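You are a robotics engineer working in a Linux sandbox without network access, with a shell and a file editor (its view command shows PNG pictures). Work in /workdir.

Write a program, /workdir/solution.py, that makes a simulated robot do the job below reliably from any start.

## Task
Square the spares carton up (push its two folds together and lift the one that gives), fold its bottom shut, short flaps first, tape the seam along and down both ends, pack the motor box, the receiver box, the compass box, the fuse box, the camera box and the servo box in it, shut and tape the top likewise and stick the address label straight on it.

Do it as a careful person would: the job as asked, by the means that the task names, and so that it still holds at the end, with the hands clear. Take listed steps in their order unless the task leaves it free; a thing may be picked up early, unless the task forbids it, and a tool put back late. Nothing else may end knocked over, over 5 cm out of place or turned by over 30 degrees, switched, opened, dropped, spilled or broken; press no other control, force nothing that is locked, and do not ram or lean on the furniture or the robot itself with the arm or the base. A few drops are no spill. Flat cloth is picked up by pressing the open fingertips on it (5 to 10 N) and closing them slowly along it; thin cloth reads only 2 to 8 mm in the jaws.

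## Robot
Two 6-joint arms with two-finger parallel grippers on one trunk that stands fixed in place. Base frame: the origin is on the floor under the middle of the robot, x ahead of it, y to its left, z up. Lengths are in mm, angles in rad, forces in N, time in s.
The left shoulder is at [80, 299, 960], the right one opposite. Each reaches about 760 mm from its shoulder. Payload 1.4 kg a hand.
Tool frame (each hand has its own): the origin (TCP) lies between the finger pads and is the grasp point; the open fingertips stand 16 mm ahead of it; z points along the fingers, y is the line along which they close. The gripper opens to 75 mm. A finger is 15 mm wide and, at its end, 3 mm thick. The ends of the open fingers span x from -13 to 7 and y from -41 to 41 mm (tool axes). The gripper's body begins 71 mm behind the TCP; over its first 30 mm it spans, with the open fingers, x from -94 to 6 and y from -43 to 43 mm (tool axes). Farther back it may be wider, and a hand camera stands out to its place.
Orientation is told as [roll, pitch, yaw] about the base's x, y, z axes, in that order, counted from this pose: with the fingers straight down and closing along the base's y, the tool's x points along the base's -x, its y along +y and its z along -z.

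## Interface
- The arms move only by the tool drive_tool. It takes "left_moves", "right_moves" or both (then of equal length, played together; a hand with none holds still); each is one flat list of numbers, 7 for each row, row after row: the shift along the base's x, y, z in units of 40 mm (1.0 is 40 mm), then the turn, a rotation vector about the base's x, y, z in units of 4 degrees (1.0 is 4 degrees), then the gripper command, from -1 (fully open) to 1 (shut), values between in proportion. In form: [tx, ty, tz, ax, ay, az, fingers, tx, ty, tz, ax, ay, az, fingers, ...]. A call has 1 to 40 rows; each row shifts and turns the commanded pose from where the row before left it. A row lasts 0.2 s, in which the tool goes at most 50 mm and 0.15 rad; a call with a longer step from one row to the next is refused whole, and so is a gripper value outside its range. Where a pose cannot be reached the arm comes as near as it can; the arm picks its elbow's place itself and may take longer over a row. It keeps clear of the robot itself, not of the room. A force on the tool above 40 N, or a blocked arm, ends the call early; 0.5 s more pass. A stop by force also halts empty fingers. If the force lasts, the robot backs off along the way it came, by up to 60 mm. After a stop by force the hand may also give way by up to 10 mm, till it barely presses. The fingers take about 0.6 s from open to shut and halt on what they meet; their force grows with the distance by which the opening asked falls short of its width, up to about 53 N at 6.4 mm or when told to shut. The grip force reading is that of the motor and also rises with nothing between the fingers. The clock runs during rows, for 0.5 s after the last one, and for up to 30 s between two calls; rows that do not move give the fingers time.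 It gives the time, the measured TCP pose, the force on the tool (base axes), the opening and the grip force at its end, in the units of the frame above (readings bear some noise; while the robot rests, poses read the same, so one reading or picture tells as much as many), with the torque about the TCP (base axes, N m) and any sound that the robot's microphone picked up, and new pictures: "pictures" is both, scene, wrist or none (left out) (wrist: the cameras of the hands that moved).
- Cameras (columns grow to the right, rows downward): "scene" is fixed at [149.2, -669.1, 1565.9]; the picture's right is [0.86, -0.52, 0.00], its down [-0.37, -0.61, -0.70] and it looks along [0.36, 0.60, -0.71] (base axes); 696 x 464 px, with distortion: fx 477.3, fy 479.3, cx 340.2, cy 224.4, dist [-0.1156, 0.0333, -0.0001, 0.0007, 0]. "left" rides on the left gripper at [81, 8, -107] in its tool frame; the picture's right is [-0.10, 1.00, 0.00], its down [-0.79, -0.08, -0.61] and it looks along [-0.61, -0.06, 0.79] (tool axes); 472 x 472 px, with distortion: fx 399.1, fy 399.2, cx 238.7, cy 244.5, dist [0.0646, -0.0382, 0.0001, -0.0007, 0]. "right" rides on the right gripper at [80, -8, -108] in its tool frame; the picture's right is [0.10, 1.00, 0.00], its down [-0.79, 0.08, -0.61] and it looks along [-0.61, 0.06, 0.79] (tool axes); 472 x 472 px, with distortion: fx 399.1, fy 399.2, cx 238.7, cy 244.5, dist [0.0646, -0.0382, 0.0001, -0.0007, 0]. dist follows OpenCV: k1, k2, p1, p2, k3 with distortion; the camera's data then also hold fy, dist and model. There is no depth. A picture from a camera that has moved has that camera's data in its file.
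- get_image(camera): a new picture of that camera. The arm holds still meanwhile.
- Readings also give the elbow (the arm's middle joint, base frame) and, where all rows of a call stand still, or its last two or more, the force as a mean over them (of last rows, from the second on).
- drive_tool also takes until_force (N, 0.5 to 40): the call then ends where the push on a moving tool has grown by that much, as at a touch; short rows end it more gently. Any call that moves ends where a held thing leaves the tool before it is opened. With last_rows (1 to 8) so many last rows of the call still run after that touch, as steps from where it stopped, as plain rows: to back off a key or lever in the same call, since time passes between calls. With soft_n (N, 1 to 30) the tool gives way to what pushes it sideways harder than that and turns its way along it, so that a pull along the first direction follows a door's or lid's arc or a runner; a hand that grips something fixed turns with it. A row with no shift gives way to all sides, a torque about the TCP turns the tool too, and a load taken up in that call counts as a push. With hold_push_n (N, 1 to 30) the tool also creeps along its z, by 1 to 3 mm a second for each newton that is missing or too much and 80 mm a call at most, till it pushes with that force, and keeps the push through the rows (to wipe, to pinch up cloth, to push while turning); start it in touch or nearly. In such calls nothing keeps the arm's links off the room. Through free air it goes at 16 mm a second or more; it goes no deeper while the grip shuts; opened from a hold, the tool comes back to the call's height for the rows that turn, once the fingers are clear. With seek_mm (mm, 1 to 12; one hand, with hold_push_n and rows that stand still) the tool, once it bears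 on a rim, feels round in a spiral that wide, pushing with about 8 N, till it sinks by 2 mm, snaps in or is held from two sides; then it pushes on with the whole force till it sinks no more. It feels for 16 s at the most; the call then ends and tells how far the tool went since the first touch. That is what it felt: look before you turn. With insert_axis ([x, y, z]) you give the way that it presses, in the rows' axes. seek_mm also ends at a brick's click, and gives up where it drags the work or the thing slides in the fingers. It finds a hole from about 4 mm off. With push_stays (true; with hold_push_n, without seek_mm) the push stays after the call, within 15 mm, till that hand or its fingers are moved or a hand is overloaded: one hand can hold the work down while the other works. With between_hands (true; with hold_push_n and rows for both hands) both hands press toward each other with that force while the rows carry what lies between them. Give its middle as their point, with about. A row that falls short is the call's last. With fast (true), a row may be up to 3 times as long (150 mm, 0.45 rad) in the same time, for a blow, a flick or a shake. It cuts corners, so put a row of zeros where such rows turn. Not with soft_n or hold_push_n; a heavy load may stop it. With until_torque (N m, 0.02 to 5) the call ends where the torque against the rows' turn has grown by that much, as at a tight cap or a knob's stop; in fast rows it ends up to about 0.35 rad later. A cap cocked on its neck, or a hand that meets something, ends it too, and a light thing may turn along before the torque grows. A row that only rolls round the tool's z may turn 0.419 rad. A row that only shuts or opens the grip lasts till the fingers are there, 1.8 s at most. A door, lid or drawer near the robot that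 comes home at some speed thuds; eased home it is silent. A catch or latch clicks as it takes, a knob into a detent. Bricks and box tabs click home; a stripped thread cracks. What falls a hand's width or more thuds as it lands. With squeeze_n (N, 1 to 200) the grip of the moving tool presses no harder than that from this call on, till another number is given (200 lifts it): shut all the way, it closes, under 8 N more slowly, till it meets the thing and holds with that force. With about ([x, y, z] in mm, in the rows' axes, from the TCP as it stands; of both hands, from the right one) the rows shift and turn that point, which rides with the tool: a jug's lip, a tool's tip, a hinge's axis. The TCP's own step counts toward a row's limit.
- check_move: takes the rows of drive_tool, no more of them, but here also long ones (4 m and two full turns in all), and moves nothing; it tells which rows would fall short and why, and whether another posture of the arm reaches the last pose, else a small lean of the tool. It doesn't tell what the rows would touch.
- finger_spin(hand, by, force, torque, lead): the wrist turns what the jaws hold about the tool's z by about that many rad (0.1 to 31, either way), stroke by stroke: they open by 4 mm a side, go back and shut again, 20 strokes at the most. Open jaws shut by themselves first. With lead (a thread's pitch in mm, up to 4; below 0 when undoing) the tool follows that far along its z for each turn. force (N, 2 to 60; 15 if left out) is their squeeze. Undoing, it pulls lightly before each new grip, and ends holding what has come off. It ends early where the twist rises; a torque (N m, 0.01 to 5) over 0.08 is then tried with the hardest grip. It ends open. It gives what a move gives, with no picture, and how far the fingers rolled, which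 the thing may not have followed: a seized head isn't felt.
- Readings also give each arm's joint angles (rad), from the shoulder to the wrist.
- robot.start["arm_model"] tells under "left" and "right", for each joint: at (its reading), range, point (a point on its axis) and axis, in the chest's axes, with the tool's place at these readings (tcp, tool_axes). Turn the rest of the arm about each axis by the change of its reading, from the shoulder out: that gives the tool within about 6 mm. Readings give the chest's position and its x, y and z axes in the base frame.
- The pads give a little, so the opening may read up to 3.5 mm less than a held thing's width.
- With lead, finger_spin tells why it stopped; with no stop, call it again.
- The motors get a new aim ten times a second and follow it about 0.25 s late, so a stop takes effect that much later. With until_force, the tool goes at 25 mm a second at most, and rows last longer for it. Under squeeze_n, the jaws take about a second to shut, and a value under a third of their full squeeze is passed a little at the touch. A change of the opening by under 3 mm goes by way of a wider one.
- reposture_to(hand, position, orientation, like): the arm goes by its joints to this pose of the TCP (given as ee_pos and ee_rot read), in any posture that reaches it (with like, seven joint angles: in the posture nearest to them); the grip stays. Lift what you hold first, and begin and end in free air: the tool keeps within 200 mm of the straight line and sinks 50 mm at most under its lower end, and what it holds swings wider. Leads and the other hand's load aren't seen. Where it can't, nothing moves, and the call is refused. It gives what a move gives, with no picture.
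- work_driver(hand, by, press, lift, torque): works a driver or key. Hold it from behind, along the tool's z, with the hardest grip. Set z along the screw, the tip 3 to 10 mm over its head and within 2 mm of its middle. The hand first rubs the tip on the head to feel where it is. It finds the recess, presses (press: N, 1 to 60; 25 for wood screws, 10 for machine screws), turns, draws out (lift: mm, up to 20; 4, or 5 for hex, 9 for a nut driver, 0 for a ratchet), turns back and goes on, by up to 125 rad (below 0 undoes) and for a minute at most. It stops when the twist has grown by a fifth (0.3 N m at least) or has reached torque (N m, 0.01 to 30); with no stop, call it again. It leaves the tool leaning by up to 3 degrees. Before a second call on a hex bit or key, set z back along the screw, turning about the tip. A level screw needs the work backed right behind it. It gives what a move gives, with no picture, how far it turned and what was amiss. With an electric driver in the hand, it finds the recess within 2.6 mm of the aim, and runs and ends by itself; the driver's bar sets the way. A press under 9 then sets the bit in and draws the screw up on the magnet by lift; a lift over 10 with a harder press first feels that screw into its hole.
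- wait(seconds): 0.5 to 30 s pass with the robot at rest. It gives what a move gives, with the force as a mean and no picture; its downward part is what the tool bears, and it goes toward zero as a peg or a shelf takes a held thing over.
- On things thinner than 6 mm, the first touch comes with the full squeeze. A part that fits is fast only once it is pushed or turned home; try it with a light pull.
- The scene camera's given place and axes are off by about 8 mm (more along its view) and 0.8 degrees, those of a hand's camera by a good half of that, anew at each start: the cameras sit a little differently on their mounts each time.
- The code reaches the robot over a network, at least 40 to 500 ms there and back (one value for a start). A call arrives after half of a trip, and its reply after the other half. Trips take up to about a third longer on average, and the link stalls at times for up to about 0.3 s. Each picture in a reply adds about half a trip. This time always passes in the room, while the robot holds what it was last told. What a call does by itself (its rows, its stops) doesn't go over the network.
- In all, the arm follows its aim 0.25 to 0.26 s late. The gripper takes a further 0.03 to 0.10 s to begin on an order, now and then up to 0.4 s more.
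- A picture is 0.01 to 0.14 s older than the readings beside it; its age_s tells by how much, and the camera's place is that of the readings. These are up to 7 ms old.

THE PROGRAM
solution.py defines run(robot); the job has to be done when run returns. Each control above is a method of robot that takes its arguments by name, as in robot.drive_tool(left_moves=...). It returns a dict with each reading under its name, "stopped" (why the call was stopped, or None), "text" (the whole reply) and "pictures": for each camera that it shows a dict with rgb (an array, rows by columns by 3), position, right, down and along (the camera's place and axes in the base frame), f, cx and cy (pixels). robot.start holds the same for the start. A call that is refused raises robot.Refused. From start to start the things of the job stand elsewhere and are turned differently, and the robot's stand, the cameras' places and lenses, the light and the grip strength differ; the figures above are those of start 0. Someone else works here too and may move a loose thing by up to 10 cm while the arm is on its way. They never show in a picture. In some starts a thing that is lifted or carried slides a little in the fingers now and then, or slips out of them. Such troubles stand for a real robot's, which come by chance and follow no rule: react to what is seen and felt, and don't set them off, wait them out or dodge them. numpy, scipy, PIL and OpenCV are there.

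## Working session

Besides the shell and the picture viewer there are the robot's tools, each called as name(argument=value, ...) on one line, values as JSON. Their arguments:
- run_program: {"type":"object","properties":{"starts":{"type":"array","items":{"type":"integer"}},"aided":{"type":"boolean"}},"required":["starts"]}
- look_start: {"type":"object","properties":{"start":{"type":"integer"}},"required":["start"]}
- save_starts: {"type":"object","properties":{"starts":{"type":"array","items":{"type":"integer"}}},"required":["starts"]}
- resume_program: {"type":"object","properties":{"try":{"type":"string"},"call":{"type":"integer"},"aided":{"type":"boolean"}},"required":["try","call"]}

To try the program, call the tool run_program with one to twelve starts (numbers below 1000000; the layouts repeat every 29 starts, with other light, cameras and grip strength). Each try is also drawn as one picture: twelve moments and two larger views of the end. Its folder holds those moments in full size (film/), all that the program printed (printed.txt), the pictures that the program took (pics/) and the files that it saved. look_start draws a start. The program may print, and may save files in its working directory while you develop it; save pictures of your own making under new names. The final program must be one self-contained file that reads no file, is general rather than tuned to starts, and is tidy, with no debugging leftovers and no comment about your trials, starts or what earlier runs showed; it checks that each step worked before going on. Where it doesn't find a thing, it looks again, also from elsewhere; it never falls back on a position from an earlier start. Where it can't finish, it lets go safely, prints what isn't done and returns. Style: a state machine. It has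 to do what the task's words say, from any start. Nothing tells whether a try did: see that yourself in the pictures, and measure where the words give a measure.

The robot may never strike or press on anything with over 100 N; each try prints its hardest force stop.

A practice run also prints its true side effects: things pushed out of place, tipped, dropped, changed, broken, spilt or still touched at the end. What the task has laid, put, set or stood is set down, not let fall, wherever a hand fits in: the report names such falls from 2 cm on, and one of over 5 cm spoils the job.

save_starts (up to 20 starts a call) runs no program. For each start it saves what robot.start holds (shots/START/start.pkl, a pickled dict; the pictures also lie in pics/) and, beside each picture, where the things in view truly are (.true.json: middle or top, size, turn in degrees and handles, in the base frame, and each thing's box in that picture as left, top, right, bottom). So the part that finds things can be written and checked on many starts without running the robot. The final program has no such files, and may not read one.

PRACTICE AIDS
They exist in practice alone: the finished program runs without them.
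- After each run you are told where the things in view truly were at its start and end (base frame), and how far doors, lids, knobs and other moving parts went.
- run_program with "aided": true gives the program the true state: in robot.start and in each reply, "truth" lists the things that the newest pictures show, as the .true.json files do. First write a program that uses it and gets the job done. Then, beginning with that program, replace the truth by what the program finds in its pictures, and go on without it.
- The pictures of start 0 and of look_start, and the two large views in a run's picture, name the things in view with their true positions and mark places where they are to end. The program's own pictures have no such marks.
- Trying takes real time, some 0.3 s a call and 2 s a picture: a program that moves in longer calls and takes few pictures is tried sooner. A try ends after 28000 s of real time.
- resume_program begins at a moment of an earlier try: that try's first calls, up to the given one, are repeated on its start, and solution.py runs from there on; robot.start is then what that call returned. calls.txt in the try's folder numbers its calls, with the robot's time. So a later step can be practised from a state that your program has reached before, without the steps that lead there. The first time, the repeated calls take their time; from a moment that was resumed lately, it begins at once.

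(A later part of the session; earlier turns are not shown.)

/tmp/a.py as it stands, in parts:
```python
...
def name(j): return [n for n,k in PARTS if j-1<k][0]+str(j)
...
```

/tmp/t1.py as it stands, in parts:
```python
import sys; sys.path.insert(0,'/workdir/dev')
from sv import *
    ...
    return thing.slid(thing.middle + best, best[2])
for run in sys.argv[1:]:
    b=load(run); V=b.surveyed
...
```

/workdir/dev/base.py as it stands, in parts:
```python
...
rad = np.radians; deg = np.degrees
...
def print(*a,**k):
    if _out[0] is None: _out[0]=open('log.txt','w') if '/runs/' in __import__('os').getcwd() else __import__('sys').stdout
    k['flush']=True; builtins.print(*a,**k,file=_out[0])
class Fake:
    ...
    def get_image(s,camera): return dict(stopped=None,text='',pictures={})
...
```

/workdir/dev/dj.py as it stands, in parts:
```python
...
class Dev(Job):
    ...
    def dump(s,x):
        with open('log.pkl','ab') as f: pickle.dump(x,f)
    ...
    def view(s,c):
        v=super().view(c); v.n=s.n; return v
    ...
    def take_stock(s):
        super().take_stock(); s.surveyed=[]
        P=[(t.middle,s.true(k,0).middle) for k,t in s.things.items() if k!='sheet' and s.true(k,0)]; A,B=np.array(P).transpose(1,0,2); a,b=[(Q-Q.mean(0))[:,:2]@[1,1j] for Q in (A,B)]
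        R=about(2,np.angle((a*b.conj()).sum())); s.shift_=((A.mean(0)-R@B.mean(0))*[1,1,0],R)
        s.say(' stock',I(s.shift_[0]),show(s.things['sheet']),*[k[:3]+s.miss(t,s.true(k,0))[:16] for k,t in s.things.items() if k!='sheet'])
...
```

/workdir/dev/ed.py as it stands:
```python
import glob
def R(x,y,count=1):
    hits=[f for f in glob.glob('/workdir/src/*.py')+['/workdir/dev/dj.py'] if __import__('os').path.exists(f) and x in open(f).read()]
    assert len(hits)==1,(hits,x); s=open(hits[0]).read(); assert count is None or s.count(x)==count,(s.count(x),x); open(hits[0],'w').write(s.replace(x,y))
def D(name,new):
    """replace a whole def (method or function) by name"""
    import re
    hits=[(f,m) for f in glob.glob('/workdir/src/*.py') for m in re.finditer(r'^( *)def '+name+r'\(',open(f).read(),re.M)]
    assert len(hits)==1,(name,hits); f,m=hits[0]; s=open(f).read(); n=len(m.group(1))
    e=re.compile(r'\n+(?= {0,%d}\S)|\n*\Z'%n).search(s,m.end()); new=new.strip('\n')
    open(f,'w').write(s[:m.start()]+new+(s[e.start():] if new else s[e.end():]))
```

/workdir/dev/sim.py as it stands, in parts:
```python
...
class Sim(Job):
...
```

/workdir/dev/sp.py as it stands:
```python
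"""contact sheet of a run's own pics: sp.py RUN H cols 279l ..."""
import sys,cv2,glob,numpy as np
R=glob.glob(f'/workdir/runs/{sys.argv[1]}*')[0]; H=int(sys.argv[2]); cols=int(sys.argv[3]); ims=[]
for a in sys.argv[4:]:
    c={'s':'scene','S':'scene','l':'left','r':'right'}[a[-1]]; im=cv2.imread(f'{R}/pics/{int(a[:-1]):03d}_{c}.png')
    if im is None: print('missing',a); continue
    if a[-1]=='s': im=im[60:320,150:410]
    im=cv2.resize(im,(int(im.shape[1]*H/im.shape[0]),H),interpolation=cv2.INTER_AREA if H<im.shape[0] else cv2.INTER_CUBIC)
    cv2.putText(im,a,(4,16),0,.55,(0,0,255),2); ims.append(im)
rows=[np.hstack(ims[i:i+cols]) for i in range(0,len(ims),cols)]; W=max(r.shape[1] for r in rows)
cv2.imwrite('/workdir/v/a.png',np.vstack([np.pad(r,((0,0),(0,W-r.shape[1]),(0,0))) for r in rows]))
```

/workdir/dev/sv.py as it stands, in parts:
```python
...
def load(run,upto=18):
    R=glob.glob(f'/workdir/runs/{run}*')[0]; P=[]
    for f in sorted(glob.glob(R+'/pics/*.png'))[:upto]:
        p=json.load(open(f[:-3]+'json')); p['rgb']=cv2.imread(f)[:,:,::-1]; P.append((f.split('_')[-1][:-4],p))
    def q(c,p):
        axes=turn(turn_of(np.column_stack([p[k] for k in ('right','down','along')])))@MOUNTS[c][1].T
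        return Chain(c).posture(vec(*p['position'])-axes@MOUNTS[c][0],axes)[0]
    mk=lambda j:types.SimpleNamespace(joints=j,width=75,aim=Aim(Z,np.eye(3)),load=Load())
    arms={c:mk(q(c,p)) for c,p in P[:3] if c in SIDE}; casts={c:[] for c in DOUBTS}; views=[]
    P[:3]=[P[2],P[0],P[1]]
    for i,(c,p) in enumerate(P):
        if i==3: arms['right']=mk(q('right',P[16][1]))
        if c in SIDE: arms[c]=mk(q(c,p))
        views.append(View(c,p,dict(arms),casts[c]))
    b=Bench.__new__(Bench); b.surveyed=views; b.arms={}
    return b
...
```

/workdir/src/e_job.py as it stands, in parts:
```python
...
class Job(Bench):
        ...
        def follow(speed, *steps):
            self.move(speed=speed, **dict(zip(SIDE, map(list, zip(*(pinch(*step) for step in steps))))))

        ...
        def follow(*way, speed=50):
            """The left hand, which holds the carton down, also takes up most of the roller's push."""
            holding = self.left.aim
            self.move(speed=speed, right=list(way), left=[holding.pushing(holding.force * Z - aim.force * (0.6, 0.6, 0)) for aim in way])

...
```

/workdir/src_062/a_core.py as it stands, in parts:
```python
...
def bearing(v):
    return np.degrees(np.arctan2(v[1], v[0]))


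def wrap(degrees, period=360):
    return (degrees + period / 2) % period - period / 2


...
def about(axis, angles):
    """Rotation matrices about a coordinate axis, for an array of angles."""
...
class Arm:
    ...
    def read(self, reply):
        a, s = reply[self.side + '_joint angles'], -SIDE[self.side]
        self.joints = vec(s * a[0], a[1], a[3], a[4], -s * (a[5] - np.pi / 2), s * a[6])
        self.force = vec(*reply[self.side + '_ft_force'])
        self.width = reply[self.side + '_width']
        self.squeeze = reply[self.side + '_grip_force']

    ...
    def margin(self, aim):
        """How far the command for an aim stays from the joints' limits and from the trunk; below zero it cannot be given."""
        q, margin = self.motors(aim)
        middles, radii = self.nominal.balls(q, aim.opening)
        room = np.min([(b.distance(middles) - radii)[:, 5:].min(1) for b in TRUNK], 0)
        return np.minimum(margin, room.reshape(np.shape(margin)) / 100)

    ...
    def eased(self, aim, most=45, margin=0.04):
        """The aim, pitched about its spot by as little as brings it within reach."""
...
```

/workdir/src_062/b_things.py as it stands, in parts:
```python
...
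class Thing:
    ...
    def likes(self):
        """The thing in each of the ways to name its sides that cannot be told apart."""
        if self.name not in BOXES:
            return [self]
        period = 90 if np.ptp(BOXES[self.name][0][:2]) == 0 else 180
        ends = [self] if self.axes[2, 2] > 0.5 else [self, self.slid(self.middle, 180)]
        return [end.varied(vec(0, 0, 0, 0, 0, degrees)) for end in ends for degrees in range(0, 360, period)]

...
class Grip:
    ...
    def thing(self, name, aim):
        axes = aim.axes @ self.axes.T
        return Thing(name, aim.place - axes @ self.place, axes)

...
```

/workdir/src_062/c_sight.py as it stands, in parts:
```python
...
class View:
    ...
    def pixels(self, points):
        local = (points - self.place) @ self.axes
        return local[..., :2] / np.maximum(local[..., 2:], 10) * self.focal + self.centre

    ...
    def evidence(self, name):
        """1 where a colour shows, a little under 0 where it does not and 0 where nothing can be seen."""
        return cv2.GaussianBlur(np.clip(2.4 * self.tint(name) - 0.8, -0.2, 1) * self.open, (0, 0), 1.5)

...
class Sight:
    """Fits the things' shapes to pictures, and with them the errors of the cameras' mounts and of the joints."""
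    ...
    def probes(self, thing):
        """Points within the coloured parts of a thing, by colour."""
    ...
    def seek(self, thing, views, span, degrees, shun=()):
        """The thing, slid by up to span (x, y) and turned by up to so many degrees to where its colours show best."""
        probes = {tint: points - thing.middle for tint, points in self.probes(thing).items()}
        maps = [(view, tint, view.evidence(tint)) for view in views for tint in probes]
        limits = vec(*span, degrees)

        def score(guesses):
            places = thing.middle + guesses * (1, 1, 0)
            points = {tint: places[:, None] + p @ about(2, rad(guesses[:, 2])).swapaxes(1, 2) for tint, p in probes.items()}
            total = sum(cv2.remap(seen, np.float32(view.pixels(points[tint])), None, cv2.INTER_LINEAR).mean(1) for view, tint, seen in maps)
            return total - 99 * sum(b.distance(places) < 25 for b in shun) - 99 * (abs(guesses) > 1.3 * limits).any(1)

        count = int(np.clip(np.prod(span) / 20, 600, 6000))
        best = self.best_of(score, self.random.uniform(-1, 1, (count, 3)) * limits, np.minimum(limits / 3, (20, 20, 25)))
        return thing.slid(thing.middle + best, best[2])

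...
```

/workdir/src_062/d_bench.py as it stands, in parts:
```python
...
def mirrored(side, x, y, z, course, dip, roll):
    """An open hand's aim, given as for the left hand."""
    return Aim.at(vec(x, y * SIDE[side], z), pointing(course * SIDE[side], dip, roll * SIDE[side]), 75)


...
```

```bash
cd /workdir && cat > /tmp/e.py <<'EOF'
import sys; sys.path.insert(0,'/workdir/dev')
from ed import *
R("""        maps = [(view, tint, view.evidence(tint)) for view in views for tint in probes]
        limits = vec(*span, degrees)

        def score(guesses):
            places = thing.middle + guesses * (1, 1, 0)
            points = {tint: places[:, None] + p @ about(2, rad(guesses[:, 2])).swapaxes(1, 2) for tint, p in probes.items()}
            total = sum(cv2.remap(seen, np.float32(view.pixels(points[tint])), None, cv2.INTER_LINEAR).mean(1) for view, tint, seen in maps)
""","""        maps = {(view, tint): view.evidence(tint) for view in views for tint in probes}
        limits = vec(*span, degrees)

        def showing(tint, points):
            \"\"\"Each further view of a point counts for less, lest a large thing be drawn to where the views overlap.\"\"\"
            return np.arcsinh(sum(cv2.remap(maps[view, tint], np.float32(view.pixels(points)), None, cv2.INTER_LINEAR) for view in views))

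        def score(guesses):
            places = thing.middle + guesses * (1, 1, 0)
            total = sum(showing(tint, places[:, None] + p @ about(2, rad(guesses[:, 2])).swapaxes(1, 2)).mean(1) for tint, p in probes.items())
""")
EOF
cp -r src /tmp/src_before; python3 /tmp/e.py
cat > /tmp/t2.py <<'EOF'
import sys; sys.path.insert(0,'/workdir/dev')
from sv import *
exec(open('/tmp/t1.py').read().split('for run in')[0])
for run in sys.argv[1:]:
    b=load(run); V=b.surveyed
    try: b.take_stock()
    except Trouble as e: print(run,e); continue
    o=f'{run[9:]}'
    for h in HAUNTS:
        t=b.things[h[0].name]; o+=' | '+t.name[:3]
        shun=[x for k in list(b.things)[:list(b.things).index(t.name)] for x in b.things[k].blocks]
        for f in (seek,Sight.seek):
            G=[f(b.sight,h[0],V,*h[1:],shun) for k in range(3 if t.name=='carton' else 1)]
            o+=f' {max(norm(g.middle-t.middle) for g in G):.0f}/{max(abs(wrap(bearing(g.axes[:,0])-bearing(t.axes[:,0]),360/len(t.likes()) if t.name!="carton" else 180)) for g in G):.0f}'
    print(o,flush=True)
EOF
(python3 /tmp/t2.py $(ls -d runs/060_* | xargs -n1 basename) > /tmp/o1 &  python3 /tmp/t2.py $(ls -d runs/062_* | xargs -n1 basename) > /tmp/o2; wait); cat /tmp/o1 /tmp/o2
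```

```text
117 | she 7/0 7/0 | car 4/1 4/0 | gun 8/3 4/1 | fee 4/1 4/1 | mot 1/1 1/1 | rec 3/1 1/0 | com 1/2 1/2 | fus 2/1 1/0 | cam 1/1 1/0 | ser 3/0 1/0
120 | she 3/0 3/0 | car 2/1 2/1 | gun 4/1 4/1 | fee 2/1 2/1 | mot 1/1 0/0 | rec 0/0 1/1 | com 1/0 1/0 | fus 2/3 1/2 | cam 3/0 1/0 | ser 2/1 1/1
122 | she 5/2 2/0 | car 4/1 2/0 | gun 3/1 3/1 | fee 1/1 2/0 | mot 1/1 1/1 | rec 0/0 0/0 | com 0/1 0/0 | fus 1/0 1/0 | cam 1/0 1/0 | ser 1/0 0/0
124 | she 1/2 2/2 | car 2/0 1/1 | gun 8/5 6/4 | fee 1/1 2/1 | mot 1/0 1/0 | rec 0/0 1/0 | com 0/0 1/1 | fus 1/0 0/0 | cam 0/2 0/1 | ser 1/0 0/0
125 | she 8/1 11/2 | car 4/2 3/1 | gun 3/1 3/1 | fee 2/0 3/0 | mot 2/2 1/1 | rec 1/1 0/2 | com 2/0 1/1 | fus 1/1 1/0 | cam 1/0 1/1 | ser 1/3 0/1
127 | she 3/1 3/0 | car 46/7 4/1 | gun 5/1 4/1 | fee 1/0 3/1 | mot 1/1 0/1 | rec 1/0 1/1 | com 0/0 1/0 | fus 1/0 1/3 | cam 7/82 1/0 | ser 2/1 1/1
131 | she 2/0 2/0 | car 2/1 5/2 | gun 6/4 4/2 | fee 2/0 2/1 | mot 1/0 1/0 | rec 2/1 1/1 | com 0/1 1/0 | fus 1/1 1/1 | cam 0/1 0/1 | ser 1/0 0/0
132 | she 4/0 4/0 | car 3/0 3/1 | gun 4/2 4/1 | fee 1/1 2/1 | mot 1/1 1/0 | rec 0/1 1/0 | com 3/1 1/0 | fus 0/2 0/1 | cam 0/0 0/1 | ser 1/2 0/2
143 | she 3/1 5/0 | car 3/1 2/0 | gun 4/2 4/2 | fee 2/1 3/1 | mot 1/4 0/3 | rec 2/1 1/1 | com 2/4 1/1 | fus 1/2 1/1 | cam 2/0 2/1 | ser 1/1 0/1
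144 | she 2/0 3/0 | car 3/0 4/1 | gun 2/1 4/1 | fee 0/1 1/0 | mot 1/0 1/0 | rec 1/1 1/1 | com 1/1 0/1 | fus 1/0 0/0 | cam 0/0 0/0 | ser 1/0 1/0
145 | she 6/1 7/0 | car 1/0 2/0 | gun 4/1 4/1 | fee 3/0 5/0 | mot 0/0 0/0 | rec 2/1 1/1 | com 1/0 1/1 | fus 1/2 0/1 | cam 1/3 1/1 | ser 0/1 0/1
147 | she 5/1 6/0 | car 5/1 5/1 | gun 5/2 4/1 | fee 2/0 4/0 | mot 1/1 1/0 | rec 1/1 1/1 | com 1/0 2/2 | fus 0/1 0/0 | cam 1/2 1/2 | ser 1/0 1/1
148 | she 4/0 0/0 | car 3/1 6/1 | gun 4/1 4/2 | fee 3/0 5/0 | mot 0/0 0/0 | rec 1/0 1/1 | com 1/0 1/0 | fus 0/1 0/1 | cam 1/1 1/1 | ser 1/0 1/0
150 | she 7/4 4/2 | car 4/1 3/1 | gun 4/1 4/1 | fee 3/1 3/1 | mot 0/0 0/1 | rec 0/0 0/1 | com 1/0 0/0 | fus 1/1 1/1 | cam 1/1 1/1 | ser 1/1 1/1
152 | she 4/1 4/0 | car 66/36 13/5 | gun 5/2 4/2 | fee 0/0 0/0 | mot 1/1 0/1 | rec 0/0 0/1 | com 1/0 1/1 | fus 2/0 1/0 | cam 1/0 1/0 | ser 0/0 1/0
155 | she 5/0 6/0 | car 3/1 3/1 | gun 10/3 4/2 | fee 1/0 3/0 | mot 0/0 0/0 | rec 2/2 1/1 | com 1/1 1/1 | fus 1/0 1/0 | cam 0/0 0/0 | ser 1/1 1/1
157 | she 2/0 3/0 | car 2/0 2/1 | gun 5/1 4/1 | fee 3/1 4/2 | mot 1/1 1/3 | rec 2/2 1/1 | com 1/1 1/2 | fus 1/2 0/1 | cam 9/6 2/2 | ser 9/11 2/1
158 | she 3/0 4/0 | car 2/2 6/1 | gun 4/2 4/2 | fee 0/1 1/1 | mot 1/1 0/1 | rec 1/0 1/0 | com 0/1 0/1 | fus 0/0 0/0 | cam 0/1 0/1 | ser 2/2 1/1
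159 | she 5/3 2/0 | car 6/2 3/1 | gun 3/1 4/1 | fee 1/1 1/1 | mot 1/1 1/1 | rec 0/0 0/1 | com 0/2 1/0 | fus 0/1 0/0 | cam 0/1 0/1 | ser 1/0 1/0
172 | she 3/1 4/0 | car 2/1 1/0 | gun 5/2 5/2 | fee 2/1 2/1 | mot 1/2 1/1 | rec 4/2 2/0 | com 1/3 1/2 | fus 2/1 1/0 | cam 2/0 1/0 | ser 0/1 0/0
```

```bash
cd /workdir && sed -n 268,300p src/e_job.py; sed -n '140,200p' runs/062_start152/calls.txt | cut -c1-150 | tr '\n' ';'; grep -v "s drive_tool$\|s get_image$" runs/062_start152/calls.txt | head; ls runs/062_start152/pics | grep png | sed -n '70,125p' | tr '\n' ' '; cat dev/sim.py | head -60
```

```text
    def open_carton(self):
        """Pushes the two folds together and lifts the left one, which breaks the creases."""
        u = self.things['carton'].axes[:, 0]

        def pinch(angle, press, gap=0.0, height=0.0, rock=0.0):
            along, rise = 110 - 220 * cos(rad(angle)), 220 * sin(rad(angle))
            line, down = unit((270 - along) * u - rise * Z), -2 * Z * (height == 0)
            return (self.beside_fold(along - 2 - gap, rise + height, max(25, 5 + 0.45 * angle) - rock, press * line + down * (angle == 0)),
                    self.beside_fold(273 + gap, height, min(5, 50 - 0.85 * angle), down - press * (line @ u) * u))

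        def follow(speed, *steps):
            self.move(speed=speed, **dict(zip(SIDE, map(list, zip(*(pinch(*step) for step in steps))))))

        self.travel(**dict(zip(SIDE, pinch(0, 0, 18, 20))))
        self.expect(*(self.sheared(shear) for shear in (15, FLAT_SHEAR, 40)))
        follow(25, (0, 0, 14, 1), (0, 0, 14), (0, 0))
        follow(70, (0, 18), (8, 18))
        for more in (0, 3, 5):
            follow(70, (10, 25 + more), (10, 25 + more, 0, 0, 17), (13, 24 + more), (18, 18 + more), (24, 13 + more), (30, 10 + more), (38, 7.5))
            if norm(self.left.reached() - self.right.reached()) < 375:
                break
            follow(70, (25, 5), (12, 10))
        else:
            follow(60, (0, 8), (0, 0))
            raise Trouble('the folds do not give')
        follow(80, (48, 6), (60, 4.5), (75, 3.5), (90, 3), (90, 0), (75, 0), (60, 0), (45, 0), (30, 0), (22, 0), (22, 0, 40, 25))
        return 'square_carton'

    def square_carton(self):
        """Stands the end walls up and folds them well past square, so that they spring back to square."""
        carton = self.find_carton()
        if carton.shear < 7:
140 252.1 s get_image;141 259.1 s drive_tool;142 259.2 s get_image;143 259.4 s get_image;144 261.9 s drive_tool;145 262.9 s drive_tool;146 264.5 s drive_tool;147 265.7 s drive_tool;148 269.9 s drive_tool;149 270.0 s get_image;150 272.1 s drive_tool;151 275.7 s drive_tool;152 277.3 s drive_tool;153 277.4 s get_image;154 277.6 s get_image;155 282.3 s drive_tool;156 282.6 s get_image;157 282.7 s get_image;158 284.9 s drive_tool;159 285.9 s drive_tool;160 287.9 s drive_tool;161 289.2 s drive_tool;162 293.1 s drive_tool;163 293.2 s get_image;164 297.1 s drive_tool;165 297.2 s get_image;166 297.4 s get_image;167 299.5 s drive_tool;168 302.4 s drive_tool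;169 303.9 s drive_tool;170 306.1 s drive_tool;171 312.1 s drive_tool;172 314.2 s drive_tool;173 314.3 s get_image;174 316.6 s drive_tool;175 316.7 s get_image;176 316.8 s get_image;177 318.5 s drive_tool;178 320.7 s drive_tool;179 322.3 s drive_tool;180 324.8 s drive_tool;181 327.2 s drive_tool;182 328.3 s drive_tool;183 329.1 s drive_tool;184 331.3 s drive_tool;185 332.4 s drive_tool;186 333.4 s drive_tool;187 334.7 s drive_tool;188 335.7 s drive_tool;189 336.7 s drive_tool;190 339.3 s drive_tool;191 342.1 s drive_tool;192 344.8 s drive_tool;193 344.9 s get_image;194 347.6 s drive_tool;195 347.7 s get_image;196 347.9 s get_image;197 349.6 s drive_tool;198 353.0 s drive_tool;199 354.5 s drive_tool;200 357.8 s drive_tool;189_left.png 191_right.png 192_scene.png 200_left.png 202_right.png 203_scene.png 221_left.png 223_right.png 224_scene.png 235_left.png 237_right.png 238_scene.png 250_left.png 252_right.png 253_scene.png 265_left.png 267_right.png 268_scene.png 282_left.png 284_right.png 285_scene.png 295_left.png 297_right.png 299_scene.png 310_left.png 313_right.png 314_scene.png 317_right.png 321_right.png 322_scene.png 324_right.png 325_scene.png 326_left.png 348_right.png 349_scene.png 354_right.png 355_scene.png 357_left.png 359_right.png 360_scene.png 371_left.png 374_right.png 375_scene.png 385_left.png 387_right.png 388_scene.png 396_left.png 398_right.png 399_scene.png 402_left.png 406_left.png 407_scene.png 409_scene.png 410_left.png 411_right.png 412_left.png """kinematic dry run over layouts: python3 dev/sim.py 0 1 2 | all"""
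import sys; sys.path.insert(0,'/workdir/dev')
from dj import *
from multiprocessing import Pool
LAY=pickle.load(open('/workdir/dev/layouts.pkl','rb'))
for s_,p in {6:(402,-271),16:(452,-371)}.items(): g=LAY[1]['gun']; LAY[s_]['gun']=g.slid(p,0)
LAY[24]["feeder"]=LAY[24]["feeder"].slid((590,-420),0)
import e_job; e_job.print=lambda *a:0
NEAR=15
class Fake:
    class Refused(Exception): pass
    def __init__(s,n): s.start=dict(pickle.load(open(f'/workdir/shots/{n}/start.pkl','rb')),pictures={})
class Sim(Job):
    def __init__(s,n): super().__init__(Fake(n)); s.lay=LAY[n]; s.t=0; s.out=[]; s.state=''; s.pics=0; s.trav=False
    def view(s,c): s.pics+=1
    def take_stock(s):
        s.things=dict(s.lay)
        for h,a in s.arms.items(): a.chain=true_chain(h,s.random.normal(size=17)*DOUBTS[h]); a.aim=a.aim_of(a.wanted,75)
        s.sight.showing=lambda *a:1; s.sight.fit=lambda v,w,*a,**k:[Finding(w[0][0],99,1,np.zeros(6))]
    def locate(s,v,g,*a,**k): s.things[g[0].name]=g[0]; return g[0]
    def send(s,**a):
        s.t+=.9+.2*max(len(v) for k,v in a.items() if 'moves' in k)/7; s.heard+=['rip' if 'sticks' in [f.name for f in traceback.extract_stack()] else 'snap']*(s.state=='tape_seam')
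        for h,arm in s.arms.items(): arm.joints=arm.posture(arm.aim); arm.width=max(arm.aim.opening,s.wide.get(h,0))
        return dict(stopped=None,text='')
    wide={}
    def best_grip(s,side,*a): r=super().best_grip(side,*a); s.wide={**s.wide,side:r[2].width}; return r
    def travel(s,**g):
        s.trav=True; t=time.time()
        try: super().travel(**g)
        except Trouble as e: s.out+=[f'    goal {h} {I(a.spot)} q{I(np.degrees(s.arms[h].posture(a)))} m{s.arms[h].margin(a):.2f} {s.worst(h,[a])} {s.worst(h,[s.arms[h].aim])}' for h,a in g.items() if a is not s.arms[h].aim][:1]; raise
        finally: s.trav=False
        if time.time()-t>5: s.out.append(f'  slow plan {s.state} {time.time()-t:.0f}s')
    def worst(s,h,A,*but):
        g=s.gaps(h,np.array([s.arms[h].posture(a) for a in A]),A[0].opening,s.obstacles(*but),False)[0]; g[:,11:21]+=12; g[:,21:33]+=6; i,j=np.unravel_index(g.argmin(),g.shape); return round(g[i,j]),[n for n,k in PARTS if j<k][0],int(i)
    def play(s,rows,**o):
        for h in rows[0]:
            m=[s.arms[h].margin(r[h]) for r in rows]; i=int(np.argmin(m)); ln=[f.lineno for f in traceback.extract_stack() if 'e_job' in f.filename][-1]
            if m[i]<0: s.out.append(f'  {s.state}:{ln} {h} limit {m[i]:.2f} row {i}/{len(rows)} {I(rows[i][h].spot)} q{I(np.degrees(s.arms[h].motors(rows[i][h])[0]))}')
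            if not s.trav and len(rows[0])==1:
                w=s.worst(h,[r[h] for r in rows],*([] if s.state in('pack','tape_seam','stick_label','peel_label') else ['carton']),*(['gun',*BOXES] if rows[0][h].opening==0 and len(rows) in (2,4) else []))
                if w[0]<-14*(s.state=='fold_short_flaps'): s.out.append(f'  {s.state}:{ln} {h} gap {w}/{len(rows)}')
            if not s.trav and len(rows[0])==2:
                for k,t in s.things.items():
                    if k!='carton':
                        a=s.arms[h]; P,r=a.chain.balls(np.array([a.posture(x[h]) for x in rows]),rows[0][h].opening,a.load.balls); g=np.min([b.distance(P) for b in t.blocks],0)-r; i,j=np.unravel_index(g.argmin(),g.shape)
                        if g.min()<NEAR: s.out.append(f'  {s.state}:{ln} {h} {k} {g.min():.0f} {[n for n,k in PARTS if j-1<k][0]} {i}/{len(rows)}')
        if not s.trav:
            g=s.between(rows)
            if g[0]<10: s.out.append(f'  {s.state}:{ln} arms {g}/{len(rows)}')
        super().play(rows,**o)
    def carry(s,way,outcomes):
        for k,t in s.things.items():
            if k!='carton':
                g=[min(b.distance(c.corners()).min() for b in t.blocks for c in pose.blocks) for pose,_ in way]
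                if min(g)<NEAR: s.out.append(f'  {s.state} carton-{k} {I(g)}')
        super().carry(way,outcomes)
    def between(s,rows):
        (A,ra),(B,rb)=[a.nominal.balls(np.array([a.motors(r.get(h,a.aim))[0] for r in rows]),rows[0].get(h,a.aim).opening) for h,a in s.arms.items()]
        g=norm(A[:,:,None]-B[:,None],axis=-1)-ra[:,None]-rb; k,i,j=np.unravel_index(g.argmin(),g.shape); nm=lambda j:[n for n,k in PARTS if j-1<k][0]
        return round(g.min()),nm(i),nm(j),int(k)
```

```bash
cd /workdir && cat > dev/cm.py <<'EOF'
"""calls of an unaided run with their pics: cm.py RUN from to"""
import sys,glob,os
R=glob.glob(f'/workdir/runs/{sys.argv[1]}*')[0]; P=iter(sorted(glob.glob(R+'/pics/*.png'),key=lambda f:int(os.path.basename(f).split('_')[0]))[3:]); t0=0; o=[]
for l in open(R+'/calls.txt'):
    n,t,_,k=l.split()[:4]; p=os.path.basename(next(P))[:5].replace('_','') if k=='get_image' else f'{float(t)-t0:.1f}'; t0=float(t)
    if int(sys.argv[2])<=int(n)<=int(sys.argv[3]): o.append(f'{n}:{p}')
print(' '.join(o))
EOF
python3 dev/cm.py 062_start152 135 200; python3 dev/sp.py 062_start152 300 3 200l 202r 203s 221l 223r 224s; sed -n '/== open_carton/,/== square/p' runs/063_start152*/log.txt | head -20
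```

```text
135:160l 136:2.1 137:3.1 138:1.6 139:164l 140:165s 141:7.0 142:167l 143:168s 144:2.5 145:1.0 146:1.6 147:1.2 148:4.2 149:174l 150:2.1 151:3.6 152:1.6 153:179l 154:180s 155:4.7 156:182l 157:183s 158:2.2 159:1.0 160:2.0 161:1.3 162:3.9 163:189l 164:3.9 165:191r 166:192s 167:2.1 168:2.9 169:1.5 170:2.2 171:6.0 172:2.1 173:200l 174:2.3 175:202r 176:203s 177:1.7 178:2.2 179:1.6 180:2.5 181:2.4 182:1.1 183:0.8 184:2.2 185:1.1 186:1.0 187:1.3 188:1.0 189:1.0 190:2.6 191:2.8 192:2.7 193:221l 194:2.7 195:223r 196:224s 197:1.7 198:3.4 199:1.5 200:3.3
== open_carton #98 t=162
  #103 L[450 191 742] e[-1 10 2] F[1 4 6] w0 R[430 -212 740] e[-2 -8 0] F[-2 -4 3] w0 th=2 
  #104 L[449 171 771] e[-3 -8 1] F[0 18 0] w0 R[433 -200 740] e[1 4 0] F[-2 -17 0] w0 th=9 
  #105 L[448 136 874] e[-1 1 -1] F[-1 8 3] w0 R[433 -204 739] e[1 0 -1] F[1 -6 3] w0 th=39 
  #106 L[452 205 848] e[-1 0 0] F[-3 -1 -1] w0 R[426 -245 765] e[-4 -2 0] F[1 1 0] w0 th=20 
== square_carton #107 t=186
```

View /workdir/v/a.png

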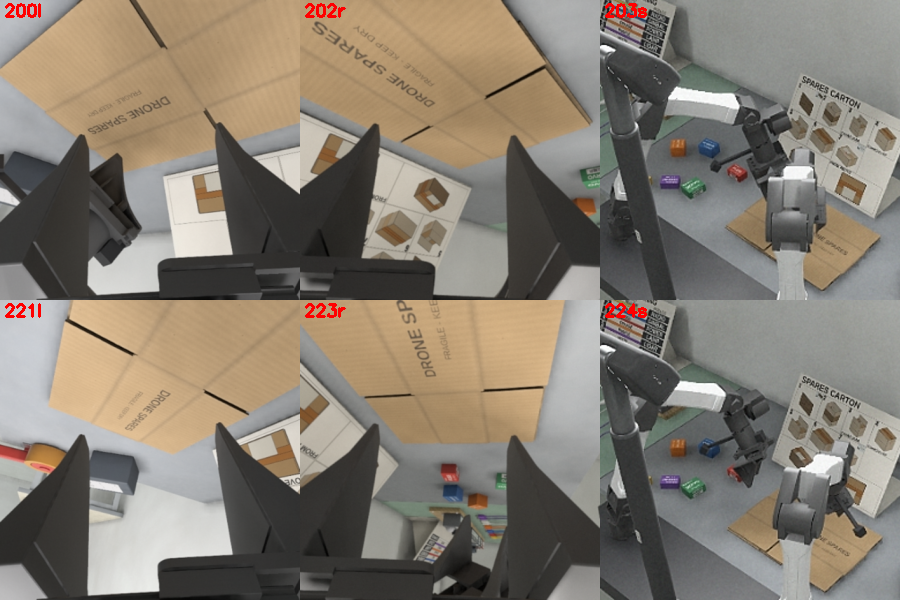

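```bash
cd /workdir && cat > solution.py <<'EOF'
def run(robot):
    print(robot.start['text'][:900])
    for c in ('left','right','scene'): r=robot.get_image(camera=c)
    for t in r.get('truth') or []:
        if 'wall' in t['name']: print({k:t[k] for k in t if k in ('name','centre','now')})
EOF
```

```text
(no output)
```

resume_program(try="062_start152", call=182, aided=true)

```text
start 152: the program ran to its end; ended at 329 s after 3 calls; force stops 1, the hardest at 40 N; side effects: none; picture: runs/072_start152/film.png
truly, at the start (base frame, mm): spares carton middle [299.0, 133.0, 742.0], turned -73.0 degrees; motor box middle [476.0, 552.0, 759.0], turned -139.0 degrees; spares carton inside top [257.0, 121.0, 823.0], turned -73.0 degrees; receiver box middle [349.0, 452.0, 752.0], turned 129.0 degrees; compass box middle [554.0, 183.0, 754.0], turned 64.0 degrees; fuse box middle [513.0, 315.0, 753.0], turned -93.0 degrees; camera box middle [559.0, -8.0, 758.0], turned -17.0 degrees; servo box middle [374.0, 373.0, 754.0], turned -8.0 degrees; address label middle [477.0, -415.0, 815.0], turned -61.0 degrees; spares carton back bottom flap middle [258.0, -46.0, 751.0], turned to 0.0 degrees (shut 90.0, open 0.0); spares carton back wall middle [345.0, -20.0, 751.0], turned to 178.0 degrees (shut 90.0, open 0.0); spares carton front bottom flap middle [212.0, 107.0, 742.0], turned to 0.0 degrees (shut 90.0, open 0.0); spares carton left bottom flap middle [207.0, 137.0, 748.0], turned to 0.0 degrees (shut 90.0, open 0.0); spares carton back top flap middle [433.0, 6.0, 751.0], turned to 0.0 degrees (shut 90.0, open 0.0); spares carton left wall middle [291.0, 162.0, 748.0], turned to 2.0 degrees (shut 90.0, open 0.0); spares carton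 front top flap middle [387.0, 160.0, 742.0], turned to 0.0 degrees (shut 90.0, open 0.0)
truly, at the end (base frame, mm): spares carton middle [449.0, 74.0, 742.0], turned -92.0 degrees; motor box middle [476.0, 552.0, 759.0], turned -139.0 degrees; spares carton inside top [405.0, 75.0, 823.0], turned -92.0 degrees; receiver box middle [349.0, 452.0, 752.0], turned 129.0 degrees; fuse box middle [513.0, 315.0, 753.0], turned -93.0 degrees; camera box middle [540.0, 472.0, 758.0], turned 98.0 degrees; servo box middle [374.0, 373.0, 754.0], turned -8.0 degrees; address label middle [477.0, -415.0, 815.0], turned -61.0 degrees; spares carton left wall middle [450.0, 104.0, 748.0], turned to 2.0 degrees (shut 90.0, open 0.0); spares carton back wall middle [444.0, -86.0, 751.0], turned to 178.0 degrees (shut 90.0, open 0.0); spares carton left bottom flap middle [363.0, 107.0, 748.0], turned to 0.0 degrees (shut 90.0, open 0.0); spares carton right bottom flap middle [356.0, -113.0, 745.0], turned to -0.0 degrees (shut 90.0, open 0.0); spares carton left top flap middle [538.0, 101.0, 748.0], turned to 0.3 degrees (shut 90.0, open 0.0); spares carton back bottom flap middle [353.0, -83.0, 751.0], turned to 0.0 degrees (shut 90.0, open 0.0); spares carton front bottom flap middle [358.0, 77.0, 742.0], turned to 0.0 degrees (shut 90.0, open 0.0); spares carton back top flap middle [536.0, -89.0, 751.0], turned to 0.0 degrees (shut 90.0, open 0.0)
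truly, parts that move: spares carton back bottom flap turns from 90 (shut) to 0 (open) degrees: 0 at the start, 0 to 0 on the way, 0 at the end; spares carton back wall turns from 90 (shut) to 0 (open) degrees: 178 at the start, 178 to 178 on the way, 178 at the end; spares carton front bottom flap turns from 90 (shut) to 0 (open) degrees: 0 at the start, 0 to 0 on the way, 0 at the end; spares carton left bottom flap turns from 90 (shut) to 0 (open) degrees: 0 at the start, 0 to 0 on the way, 0 at the end; spares carton back top flap turns from 90 (shut) to 0 (open) degrees: 0 at the start, 0 to 0 on the way, 0 at the end; spares carton left wall turns from 90 (shut) to 0 (open) degrees: 2 at the start, 2 to 2 on the way, 2 at the end; spares carton front top flap turns from 90 (shut) to 0 (open) degrees: 0 at the start, 0 to 0 on the way, 0 at the end; spares carton left top flap turns from 90 (shut) to 0 (open) degrees: 0 at the start, 0 to 0.3 on the way, 0.3 at the end
clock: 328.3
left_ee_pos: [447.4, 192.6, 756.3]
left_ee_rot: [-0.431, 0.026, -0.044]
left_ft_force: [0.4, -0.1, 0.8]
left_torque: [-0.02, 0.01, -0.01]
left_width: 0.0
left_grip_force: 0.1
left_joint angles: [0.091, 0.922, 0.0, 1.477, 0.749, 1.138, 0.052]
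left_elbow: [289.1, 278.9, 1120.1]
right_ee_pos: [438.4, -196.3, 756.5]
right_ee_rot: [-0.094, -0.042, -0.046]
right_ft_force: [0.8, 0.2, 0.3]
right_torque: [0.01, 0.0, 0.02]
right_width: 0.0
right_grip_force: 39.5
right_joint angles: [0.276, 0.853, 0.0, 1.525, 0.752, 1.674, 0.323]
right_elbow: [270.8, -240.0, 1133.9]
left joints allow a turn about the tool's z of: [2.094, -2.094]
right joints allow a turn about the tool's z of: [1.745, -2.443]
chest position: [-0.1, -0.0, 960.1]
chest axes: [[1.0, 0.0, 0.0], [0.0, 1.0, 0.0], [0.0, 0.0, 1.0]]
stops so far: 1, the hardest at 40 N
stopped in row 3 (left hand): the force on the tool passed 
{'name': 'spares carton left wall', 'centre': [450.0, 104.0, 748.0], 'now': 2.0}
{'name': 'spares carton back wall', 'centre': [444.0, -86.0, 751.0], 'now': 178.0}
```

```bash
cd /workdir && cat > /tmp/e.py <<'EOF'
import sys; sys.path.insert(0,'/workdir/dev')
from ed import *
R("follow(25, (0, 0, 14, 1), (0, 0, 14), (0, 0))","follow(25, (0, 0, 14, 1), (0, 0, 14), (0, 0), (0, 8))")
EOF
python3 /tmp/e.py; cat > /tmp/t3.py <<'EOF'
import sys; sys.path.insert(0,'/workdir/dev')
from sim import *
j=Sim(0)
for a in (0,15,-15,8,-8):
    print(a,[round(float(j.arms[s].margin(j.arms[s].eased(mirrored(s,*p+vec(0,0,0,a,0,0))))),2) for s in SIDE for p in SURVEY])
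EOF
python3 /tmp/t3.py; python3 dev/cm.py 062_start148 170 400
```

```text
0 [0.37, 0.18, 0.14, 0.21, 0.48, 0.55, 0.14, 0.37, 0.18, 0.14, 0.21, 0.48, 0.55, 0.14]
15 [0.45, 0.31, 0.33, 0.17, 0.48, 0.32, 0.23, 0.45, 0.31, 0.33, 0.17, 0.48, 0.32, 0.23]
-15 [0.21, 0.07, -0.14, 0.24, 0.48, 0.63, 0.05, 0.21, 0.07, -0.14, 0.24, 0.48, 0.63, 0.05]
8 [0.46, 0.25, 0.25, 0.19, 0.48, 0.42, 0.18, 0.46, 0.25, 0.25, 0.19, 0.48, 0.42, 0.18]
-8 [0.28, 0.12, 0.01, 0.23, 0.44, 0.65, 0.09, 0.28, 0.12, 0.01, 0.23, 0.44, 0.65, 0.09]
170:1.7 171:2.2 172:201l 173:2.0 174:203r 175:204s 176:8.6 177:206r 178:2.4 179:2.0 180:2.9 181:210r 182:211s 183:6.0 184:213r 185:214s 186:215l 187:2.8 188:1.2 189:1.1 190:2.0 191:1.6 192:4.6 193:1.4 194:1.3 195:4.6 196:3.2 197:3.2 198:3.2 199:4.5 200:1.8 201:1.2 202:1.6 203:1.6 204:3.6 205:1.2 206:1.2 207:3.9 208:1.7 209:1.7 210:7.5 211:242r 212:243s 213:4.0 214:1.2 215:1.9 216:1.4 217:5.0 218:3.2 219:250r 220:251s 221:3.3 222:253l 223:2.8 224:255r 225:256s 226:5.8 227:1.9 228:3.3 229:1.1 230:1.2 231:2.3 232:1.2 233:1.3 234:2.3 235:3.9 236:267l 237:2.8 238:270r 239:271s 240:2.3 241:3.8 242:1.2 243:4.1 244:1.2 245:1.2 246:3.0 247:2.0 248:1.9 249:2.1 250:282l 251:2.0 252:284r 253:285s 254:8.8 255:287r 256:2.4 257:2.0 258:2.9 259:291r 260:292s 261:6.0 262:294r 263:295s 264:296l 265:2.8 266:1.1 267:1.2 268:2.0 269:1.6 270:4.6 271:1.4 272:1.4 273:4.6 274:2.9 275:3.2 276:3.2 277:4.7 278:1.8 279:1.1 280:1.6 281:1.6 282:3.6 283:1.2 284:1.1 285:2.5 286:1.1 287:1.2 288:7.6 289:322r 290:323s 291:3.8 292:1.1 293:2.0 294:1.4 295:5.1 296:3.2 297:330r 298:331s 299:3.5 300:333l 301:3.1 302:335r 303:336s 304:2.3 305:2.5 306:1.2 307:3.0 308:1.2 309:1.1 310:3.1 311:2.0 312:1.7 313:2.2 314:347l 315:2.1 316:349r 317:350s 318:9.2 319:352r 320:2.4 321:1.9 322:3.0 323:356r 324:357s 325:6.0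 326:359r 327:360s 328:361l 329:2.9 330:1.1 331:1.2 332:2.0 333:1.6 334:4.6 335:1.4 336:1.3 337:4.4 338:3.0 339:3.2 340:3.1 341:4.6 342:1.9 343:1.2 344:1.5 345:1.2 346:2.0 347:2.4 348:2.2 349:7.0 350:384r 351:385s 352:4.1 353:1.1 354:1.8 355:1.4 356:390r 357:391s 358:2.8 359:393l 360:4.0 361:395r 362:396s 363:10.8 364:1.7 365:3.6 366:1.2 367:1.2 368:2.3 369:1.5 370:5.8 371:2.3 372:3.3 373:407l 374:3.0 375:409r 376:410s 377:8.9 378:1.7 379:2.8 380:1.1 381:1.2 382:2.1 383:1.5 384:5.8 385:2.4 386:3.6 387:421l 388:3.1 389:423r 390:424s 391:7.9 392:426l 393:6.3 394:428r 395:429s 396:3.5 397:2.4 398:1.3 399:4.4 400:4.4
```

```bash
cd /workdir && cat > /tmp/e.py <<'EOF'
import sys; sys.path.insert(0,'/workdir/dev')
from ed import *
R("(0, 15, -15)[self.failures","(0, 15, 8)[self.failures")
EOF
python3 /tmp/e.py; python3 dev/sp.py 062_start148 340 4 201l 203r 213r 215l 253l 255r 282l 284r 333l 335r 393l 395r
```

```text
(no output)
```

View /workdir/v/a.png

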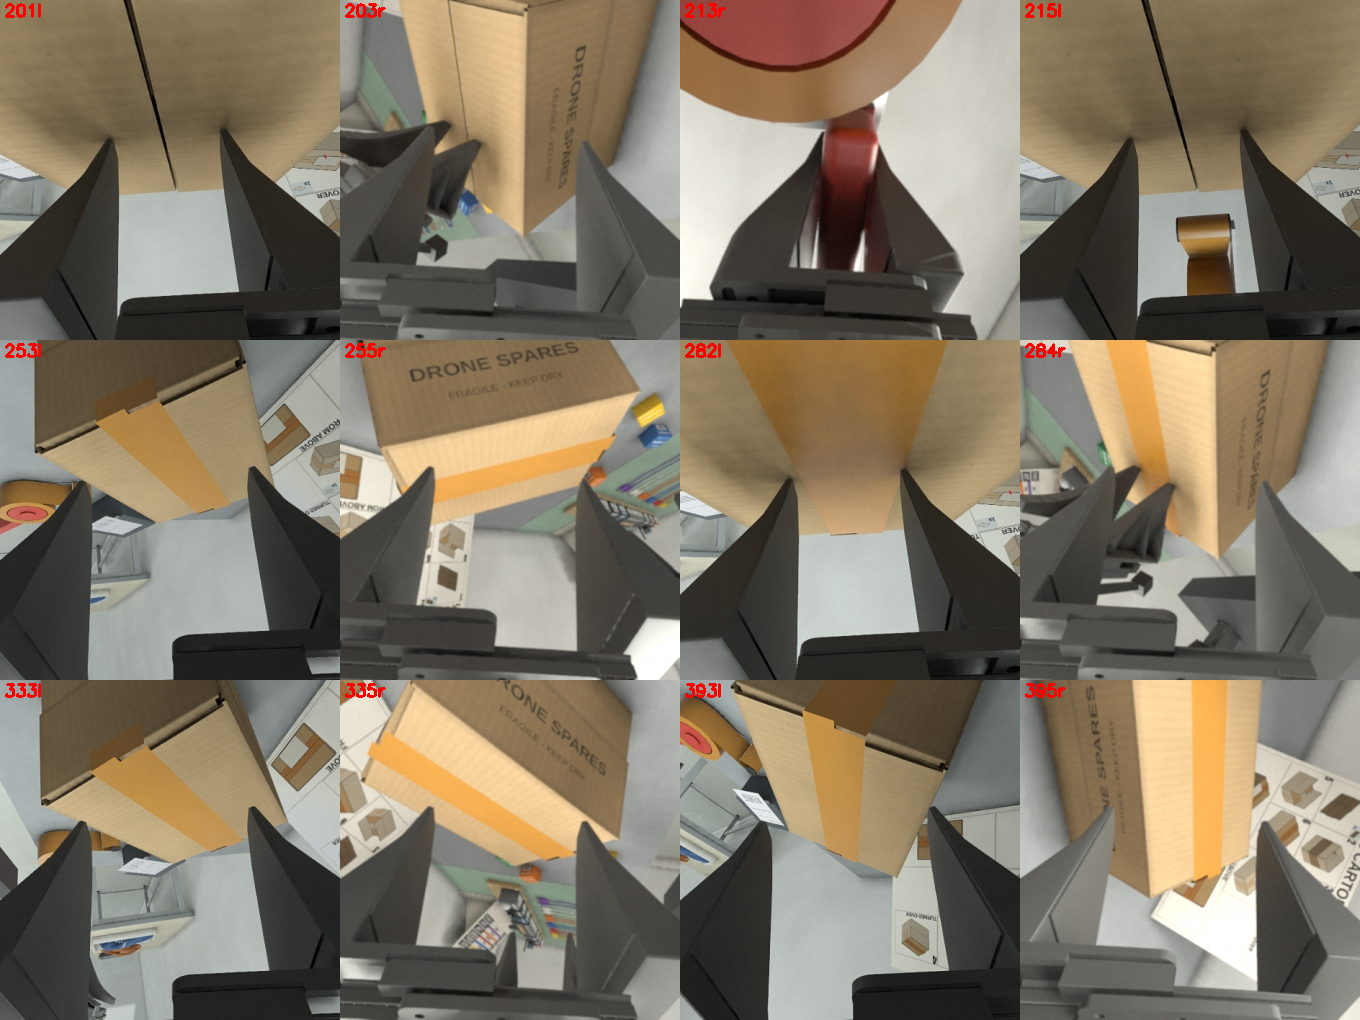

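```bash
cd /workdir && cat dev/see.py | head -40; cat > solution.py <<'EOF'
import sys; sys.path.insert(0,'/workdir/dev')
from dj import *
def run(robot):
    print(robot.start['text'][:700])
    T={}
    for c in ('left','right','scene'):
        r=robot.get_image(camera=c)
        for t in r.get('truth') or []: T[t['name']]=t
    pickle.dump(T,open('T.pkl','wb'))
EOF
```

```text
from dv import *
from c_sight import *
import types
def load_views(run,sel=None):
    d=glob.glob(f'/workdir/runs/{run}')[0]; L=pickle.load(open(d+'/log.pkl','rb')); out=[]
    for r in L:
        for c,P in r['pictures'].items():
            f=f"{d}/p{r['n']:03d}_{c}.png"
            if (sel is not None and r['n'] not in sel) or not os.path.exists(f): continue
            v=View(c,dict(P,rgb=cv2.imread(f)[:,:,::-1]),{h:types.SimpleNamespace(joints=r['joints'][h],width=r['widths'][h]) for h in SIDE},[]); v.n=r['n']; out.append(v)
    return out,L
def draw(v,things,H=400,crop=False):
    im=np.clip(v.rgb*140*(.6+.4*v.open[...,None]),0,255).astype(np.uint8)[:,:,::-1].copy(); k=H/im.shape[0]; o=np.zeros(2)
    B=[b for t in things for b in t.blocks]; a,b,sh,P,N,ow=v.outline(B); px=v.pixels(P)
    if v.camera=='scene':
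        c=v.pixels(vec(450,0,800)); r=min(int((300 if crop else 620)*v.focal[0]/v.depths(vec(450,0,800))),230); o=np.clip(c-r,0,vec(*v.size)-2*r).astype(int); im=im[o[1]:o[1]+2*r,o[0]:o[0]+2*r]; k=H/(2*r)
    im=cv2.resize(im,(H,H),interpolation=cv2.INTER_AREA if k<1 else cv2.INTER_CUBIC)
    for i in set(ow):
        m=v.edges(B[i].tint,px[ow==i],N[ow==i],3)
        for p,e in zip(px[ow==i],m): cv2.circle(im,((p-o+.5)*k-.5).round().astype(int),1,(0,255,0) if abs(e)<2 else (255,0,255),-1)
    cv2.putText(im,f'{getattr(v,"n","")}{v.camera[0]}',(4,16),0,.55,(0,0,255),2); return im
def sheet(ims,cols,f='/workdir/v/a.png'):
    ims=ims+[ims[0]*0]*(-len(ims)%cols); cv2.imwrite(f,np.vstack([np.hstack(ims[i:i+cols]) for i in range(0,len(ims),cols)]))
def truths(T):
    T={t['name']:t for t in T}; o={}; Rz=lambda a:turn(Z*rad(a))
    for k in BOXES:
        if k+' box' in T: t=T[k+' box']; o[k]=Thing(k,vec(*t['centre'])-Z*t['size'][2]/2,Rz(t['yaw']))
    if 'red tape gun' in T: t=T['red tape gun']; o['gun']=Thing('gun',vec(*t['centre'])+Rz(t['yaw'])@vec(141,-50,0),Rz(t['yaw']))
    if 'address label' in T: t=T['address label']; o['feeder']=o['label']=Thing('feeder',vec(*t['centre']),Rz(t['yaw']+90))
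    r=true_carton(T.values())
    if r: o['carton']=Carton('carton',r[0],r[1],np.degrees(r[2]),vec(*[T.get(f'spares carton {w} {"bottom" if e<0 else "top"} flap',{}).get('now',np.nan) for w,e in FLAPS]))
    return o
def diff(a,t):
    per={'motor':90,'compass':90}.get(a.name,180 if a.name in BOXES else 360)
    return f"{a.name[:4]}{I(np.r_[(a.place-t.place)[:2 if abs(a.place[2]-t.place[2])<1.5 else 3],wrap(bearing(a.axes[:,0])-bearing(t.axes[:,0]),per)])}"
```

resume_program(try="062_start148", call=200, aided=true)

```text
start 148: the program ran to its end; ended at 430 s after 3 calls; force stops 0; side effects: spares carton back bottom is still touched; spares tape gun is still touched; picture: runs/073_start148/film.png
truly, at the start (base frame, mm): spares carton middle [400.0, 88.0, 742.0], turned -118.0 degrees; motor box middle [319.0, 294.0, 759.0], turned 159.0 degrees; spares carton inside top [360.0, 109.0, 823.0], turned -118.0 degrees; receiver box middle [482.0, 379.0, 752.0], turned -132.0 degrees; compass box middle [305.0, 372.0, 754.0], turned 175.0 degrees; fuse box middle [567.0, 317.0, 753.0], turned 10.0 degrees; camera box middle [324.0, 502.0, 758.0], turned -67.0 degrees; servo box middle [565.0, 213.0, 754.0], turned 94.0 degrees; address label middle [446.0, -441.0, 815.0], turned -119.0 degrees; spares carton back bottom flap middle [244.0, -11.0, 751.0], turned to 0.0 degrees (shut 90.0, open 0.0); spares carton back wall middle [325.0, -53.0, 751.0], turned to 178.0 degrees (shut 90.0, open 0.0); spares carton front bottom flap middle [319.0, 131.0, 742.0], turned to 0.0 degrees (shut 90.0, open 0.0); spares carton back top flap middle [406.0, -96.0, 751.0], turned to 0.0 degrees (shut 90.0, open 0.0); spares carton left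 bottom flap middle [336.0, 156.0, 748.0], turned to 0.0 degrees (shut 90.0, open 0.0); spares carton left wall middle [414.0, 115.0, 748.0], turned to 2.0 degrees (shut 90.0, open 0.0); spares carton front top flap middle [481.0, 46.0, 742.0], turned to 0.0 degrees (shut 90.0, open 0.0)
truly, at the end (base frame, mm): motor box middle [505.0, 518.0, 759.0], turned 25.0 degrees; receiver box middle [482.0, 379.0, 752.0], turned -132.0 degrees; compass box middle [305.0, 372.0, 754.0], turned 175.0 degrees; fuse box middle [567.0, 317.0, 753.0], turned 10.0 degrees; camera box middle [324.0, 502.0, 758.0], turned -67.0 degrees; servo box middle [557.0, 434.0, 754.0], turned 118.0 degrees; address label middle [446.0, -441.0, 815.0], turned -119.0 degrees; red tape gun middle [280.0, 121.0, 1041.0], turned -43.0 degrees; spares carton back bottom flap middle [462.0, 1.0, 922.0], turned to 90.4 degrees (shut 90.0, open 0.0); spares carton left bottom flap middle [379.0, 24.0, 914.0], turned to 95.2 degrees (shut 90.0, open 0.0); spares carton back wall middle [491.0, 30.0, 871.0], turned to 92.4 degrees (shut 90.0, open 0.0); spares carton left wall middle [352.0, 54.0, 871.0], turned to 87.6 degrees (shut 90.0, open 0.0); spares carton front bottom flap middle [399.0, -52.0, 922.0], turned to 90.4 degrees (shut 90.0, open 0.0); spares carton back top flap middle [491.0, 30.0, 780.0], turned to 0.9 degrees (shut 90.0, open 0.0); spares carton left top flap middle [352.0, 54.0, 784.0], turned to 0.0 degrees (shut 90.0, open 0.0); carton leaflet middle [753.0, -8.0, 873.0], turned -93.0 degrees
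truly, parts that move: spares carton back bottom flap turns from 90 (shut) to 0 (open) degrees: 0 at the start, 0 to 90.4 on the way, 90.4 at the end; spares carton back wall turns from 90 (shut) to 0 (open) degrees: 178 at the start, 45 to 178 on the way, 92.4 at the end; spares carton front bottom flap turns from 90 (shut) to 0 (open) degrees: 0 at the start, 0 to 90.4 on the way, 90.4 at the end; spares carton back top flap turns from 90 (shut) to 0 (open) degrees: 0 at the start, 0 to 3.5 on the way, 0.9 at the end; spares carton left bottom flap turns from 90 (shut) to 0 (open) degrees: 0 at the start, 0 to 172 on the way, 95.2 at the end; spares carton left wall turns from 90 (shut) to 0 (open) degrees: 2 at the start, 2 to 135 on the way, 87.6 at the end; spares carton front top flap turns from 90 (shut) to 0 (open) degrees: 0 at the start, -1.8 to 0.5 on the way, -1.8 at the end; spares carton left top flap turns from 90 (shut) to 0 (open) degrees: 0 at the start, 0 to 0 on the way, 0 at the end
clock: 428.2
left_ee_pos: [438.2, 76.0, 929.2]
left_ee_rot: [-0.661, -1.112, -0.765]
left_ft_force: [1.9, -1.9, 16.5]
left_torque: [-0.21, -0.1, 0.04]
left_width: 0.0
left_grip_force: 39.6
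left_joint angles: [0.215, 0.384, 0.0, 1.923, 0.157, 0.466, -0.543]
left_elbow: [176.0, 275.1, 1204.8]
right_ee_pos: [253.7, 153.0, 1062.9]
right_ee_rot: [-1.485, -0.626, 2.178]
right_ft_force: [-4.0, 6.5, -5.5]
right_torque: [0.8, 0.73, -0.07]
right_width: 21.8
right_grip_force: 52.3
right_joint angles: [1.461, 0.239, 0.0, 2.019, -0.588, 2.372, -0.871]
right_elbow: [69.1, -218.0, 1217.1]
left joints allow a turn about the tool's z of: [1.396, -2.793]
right joints allow a turn about the tool's z of: [2.967
```

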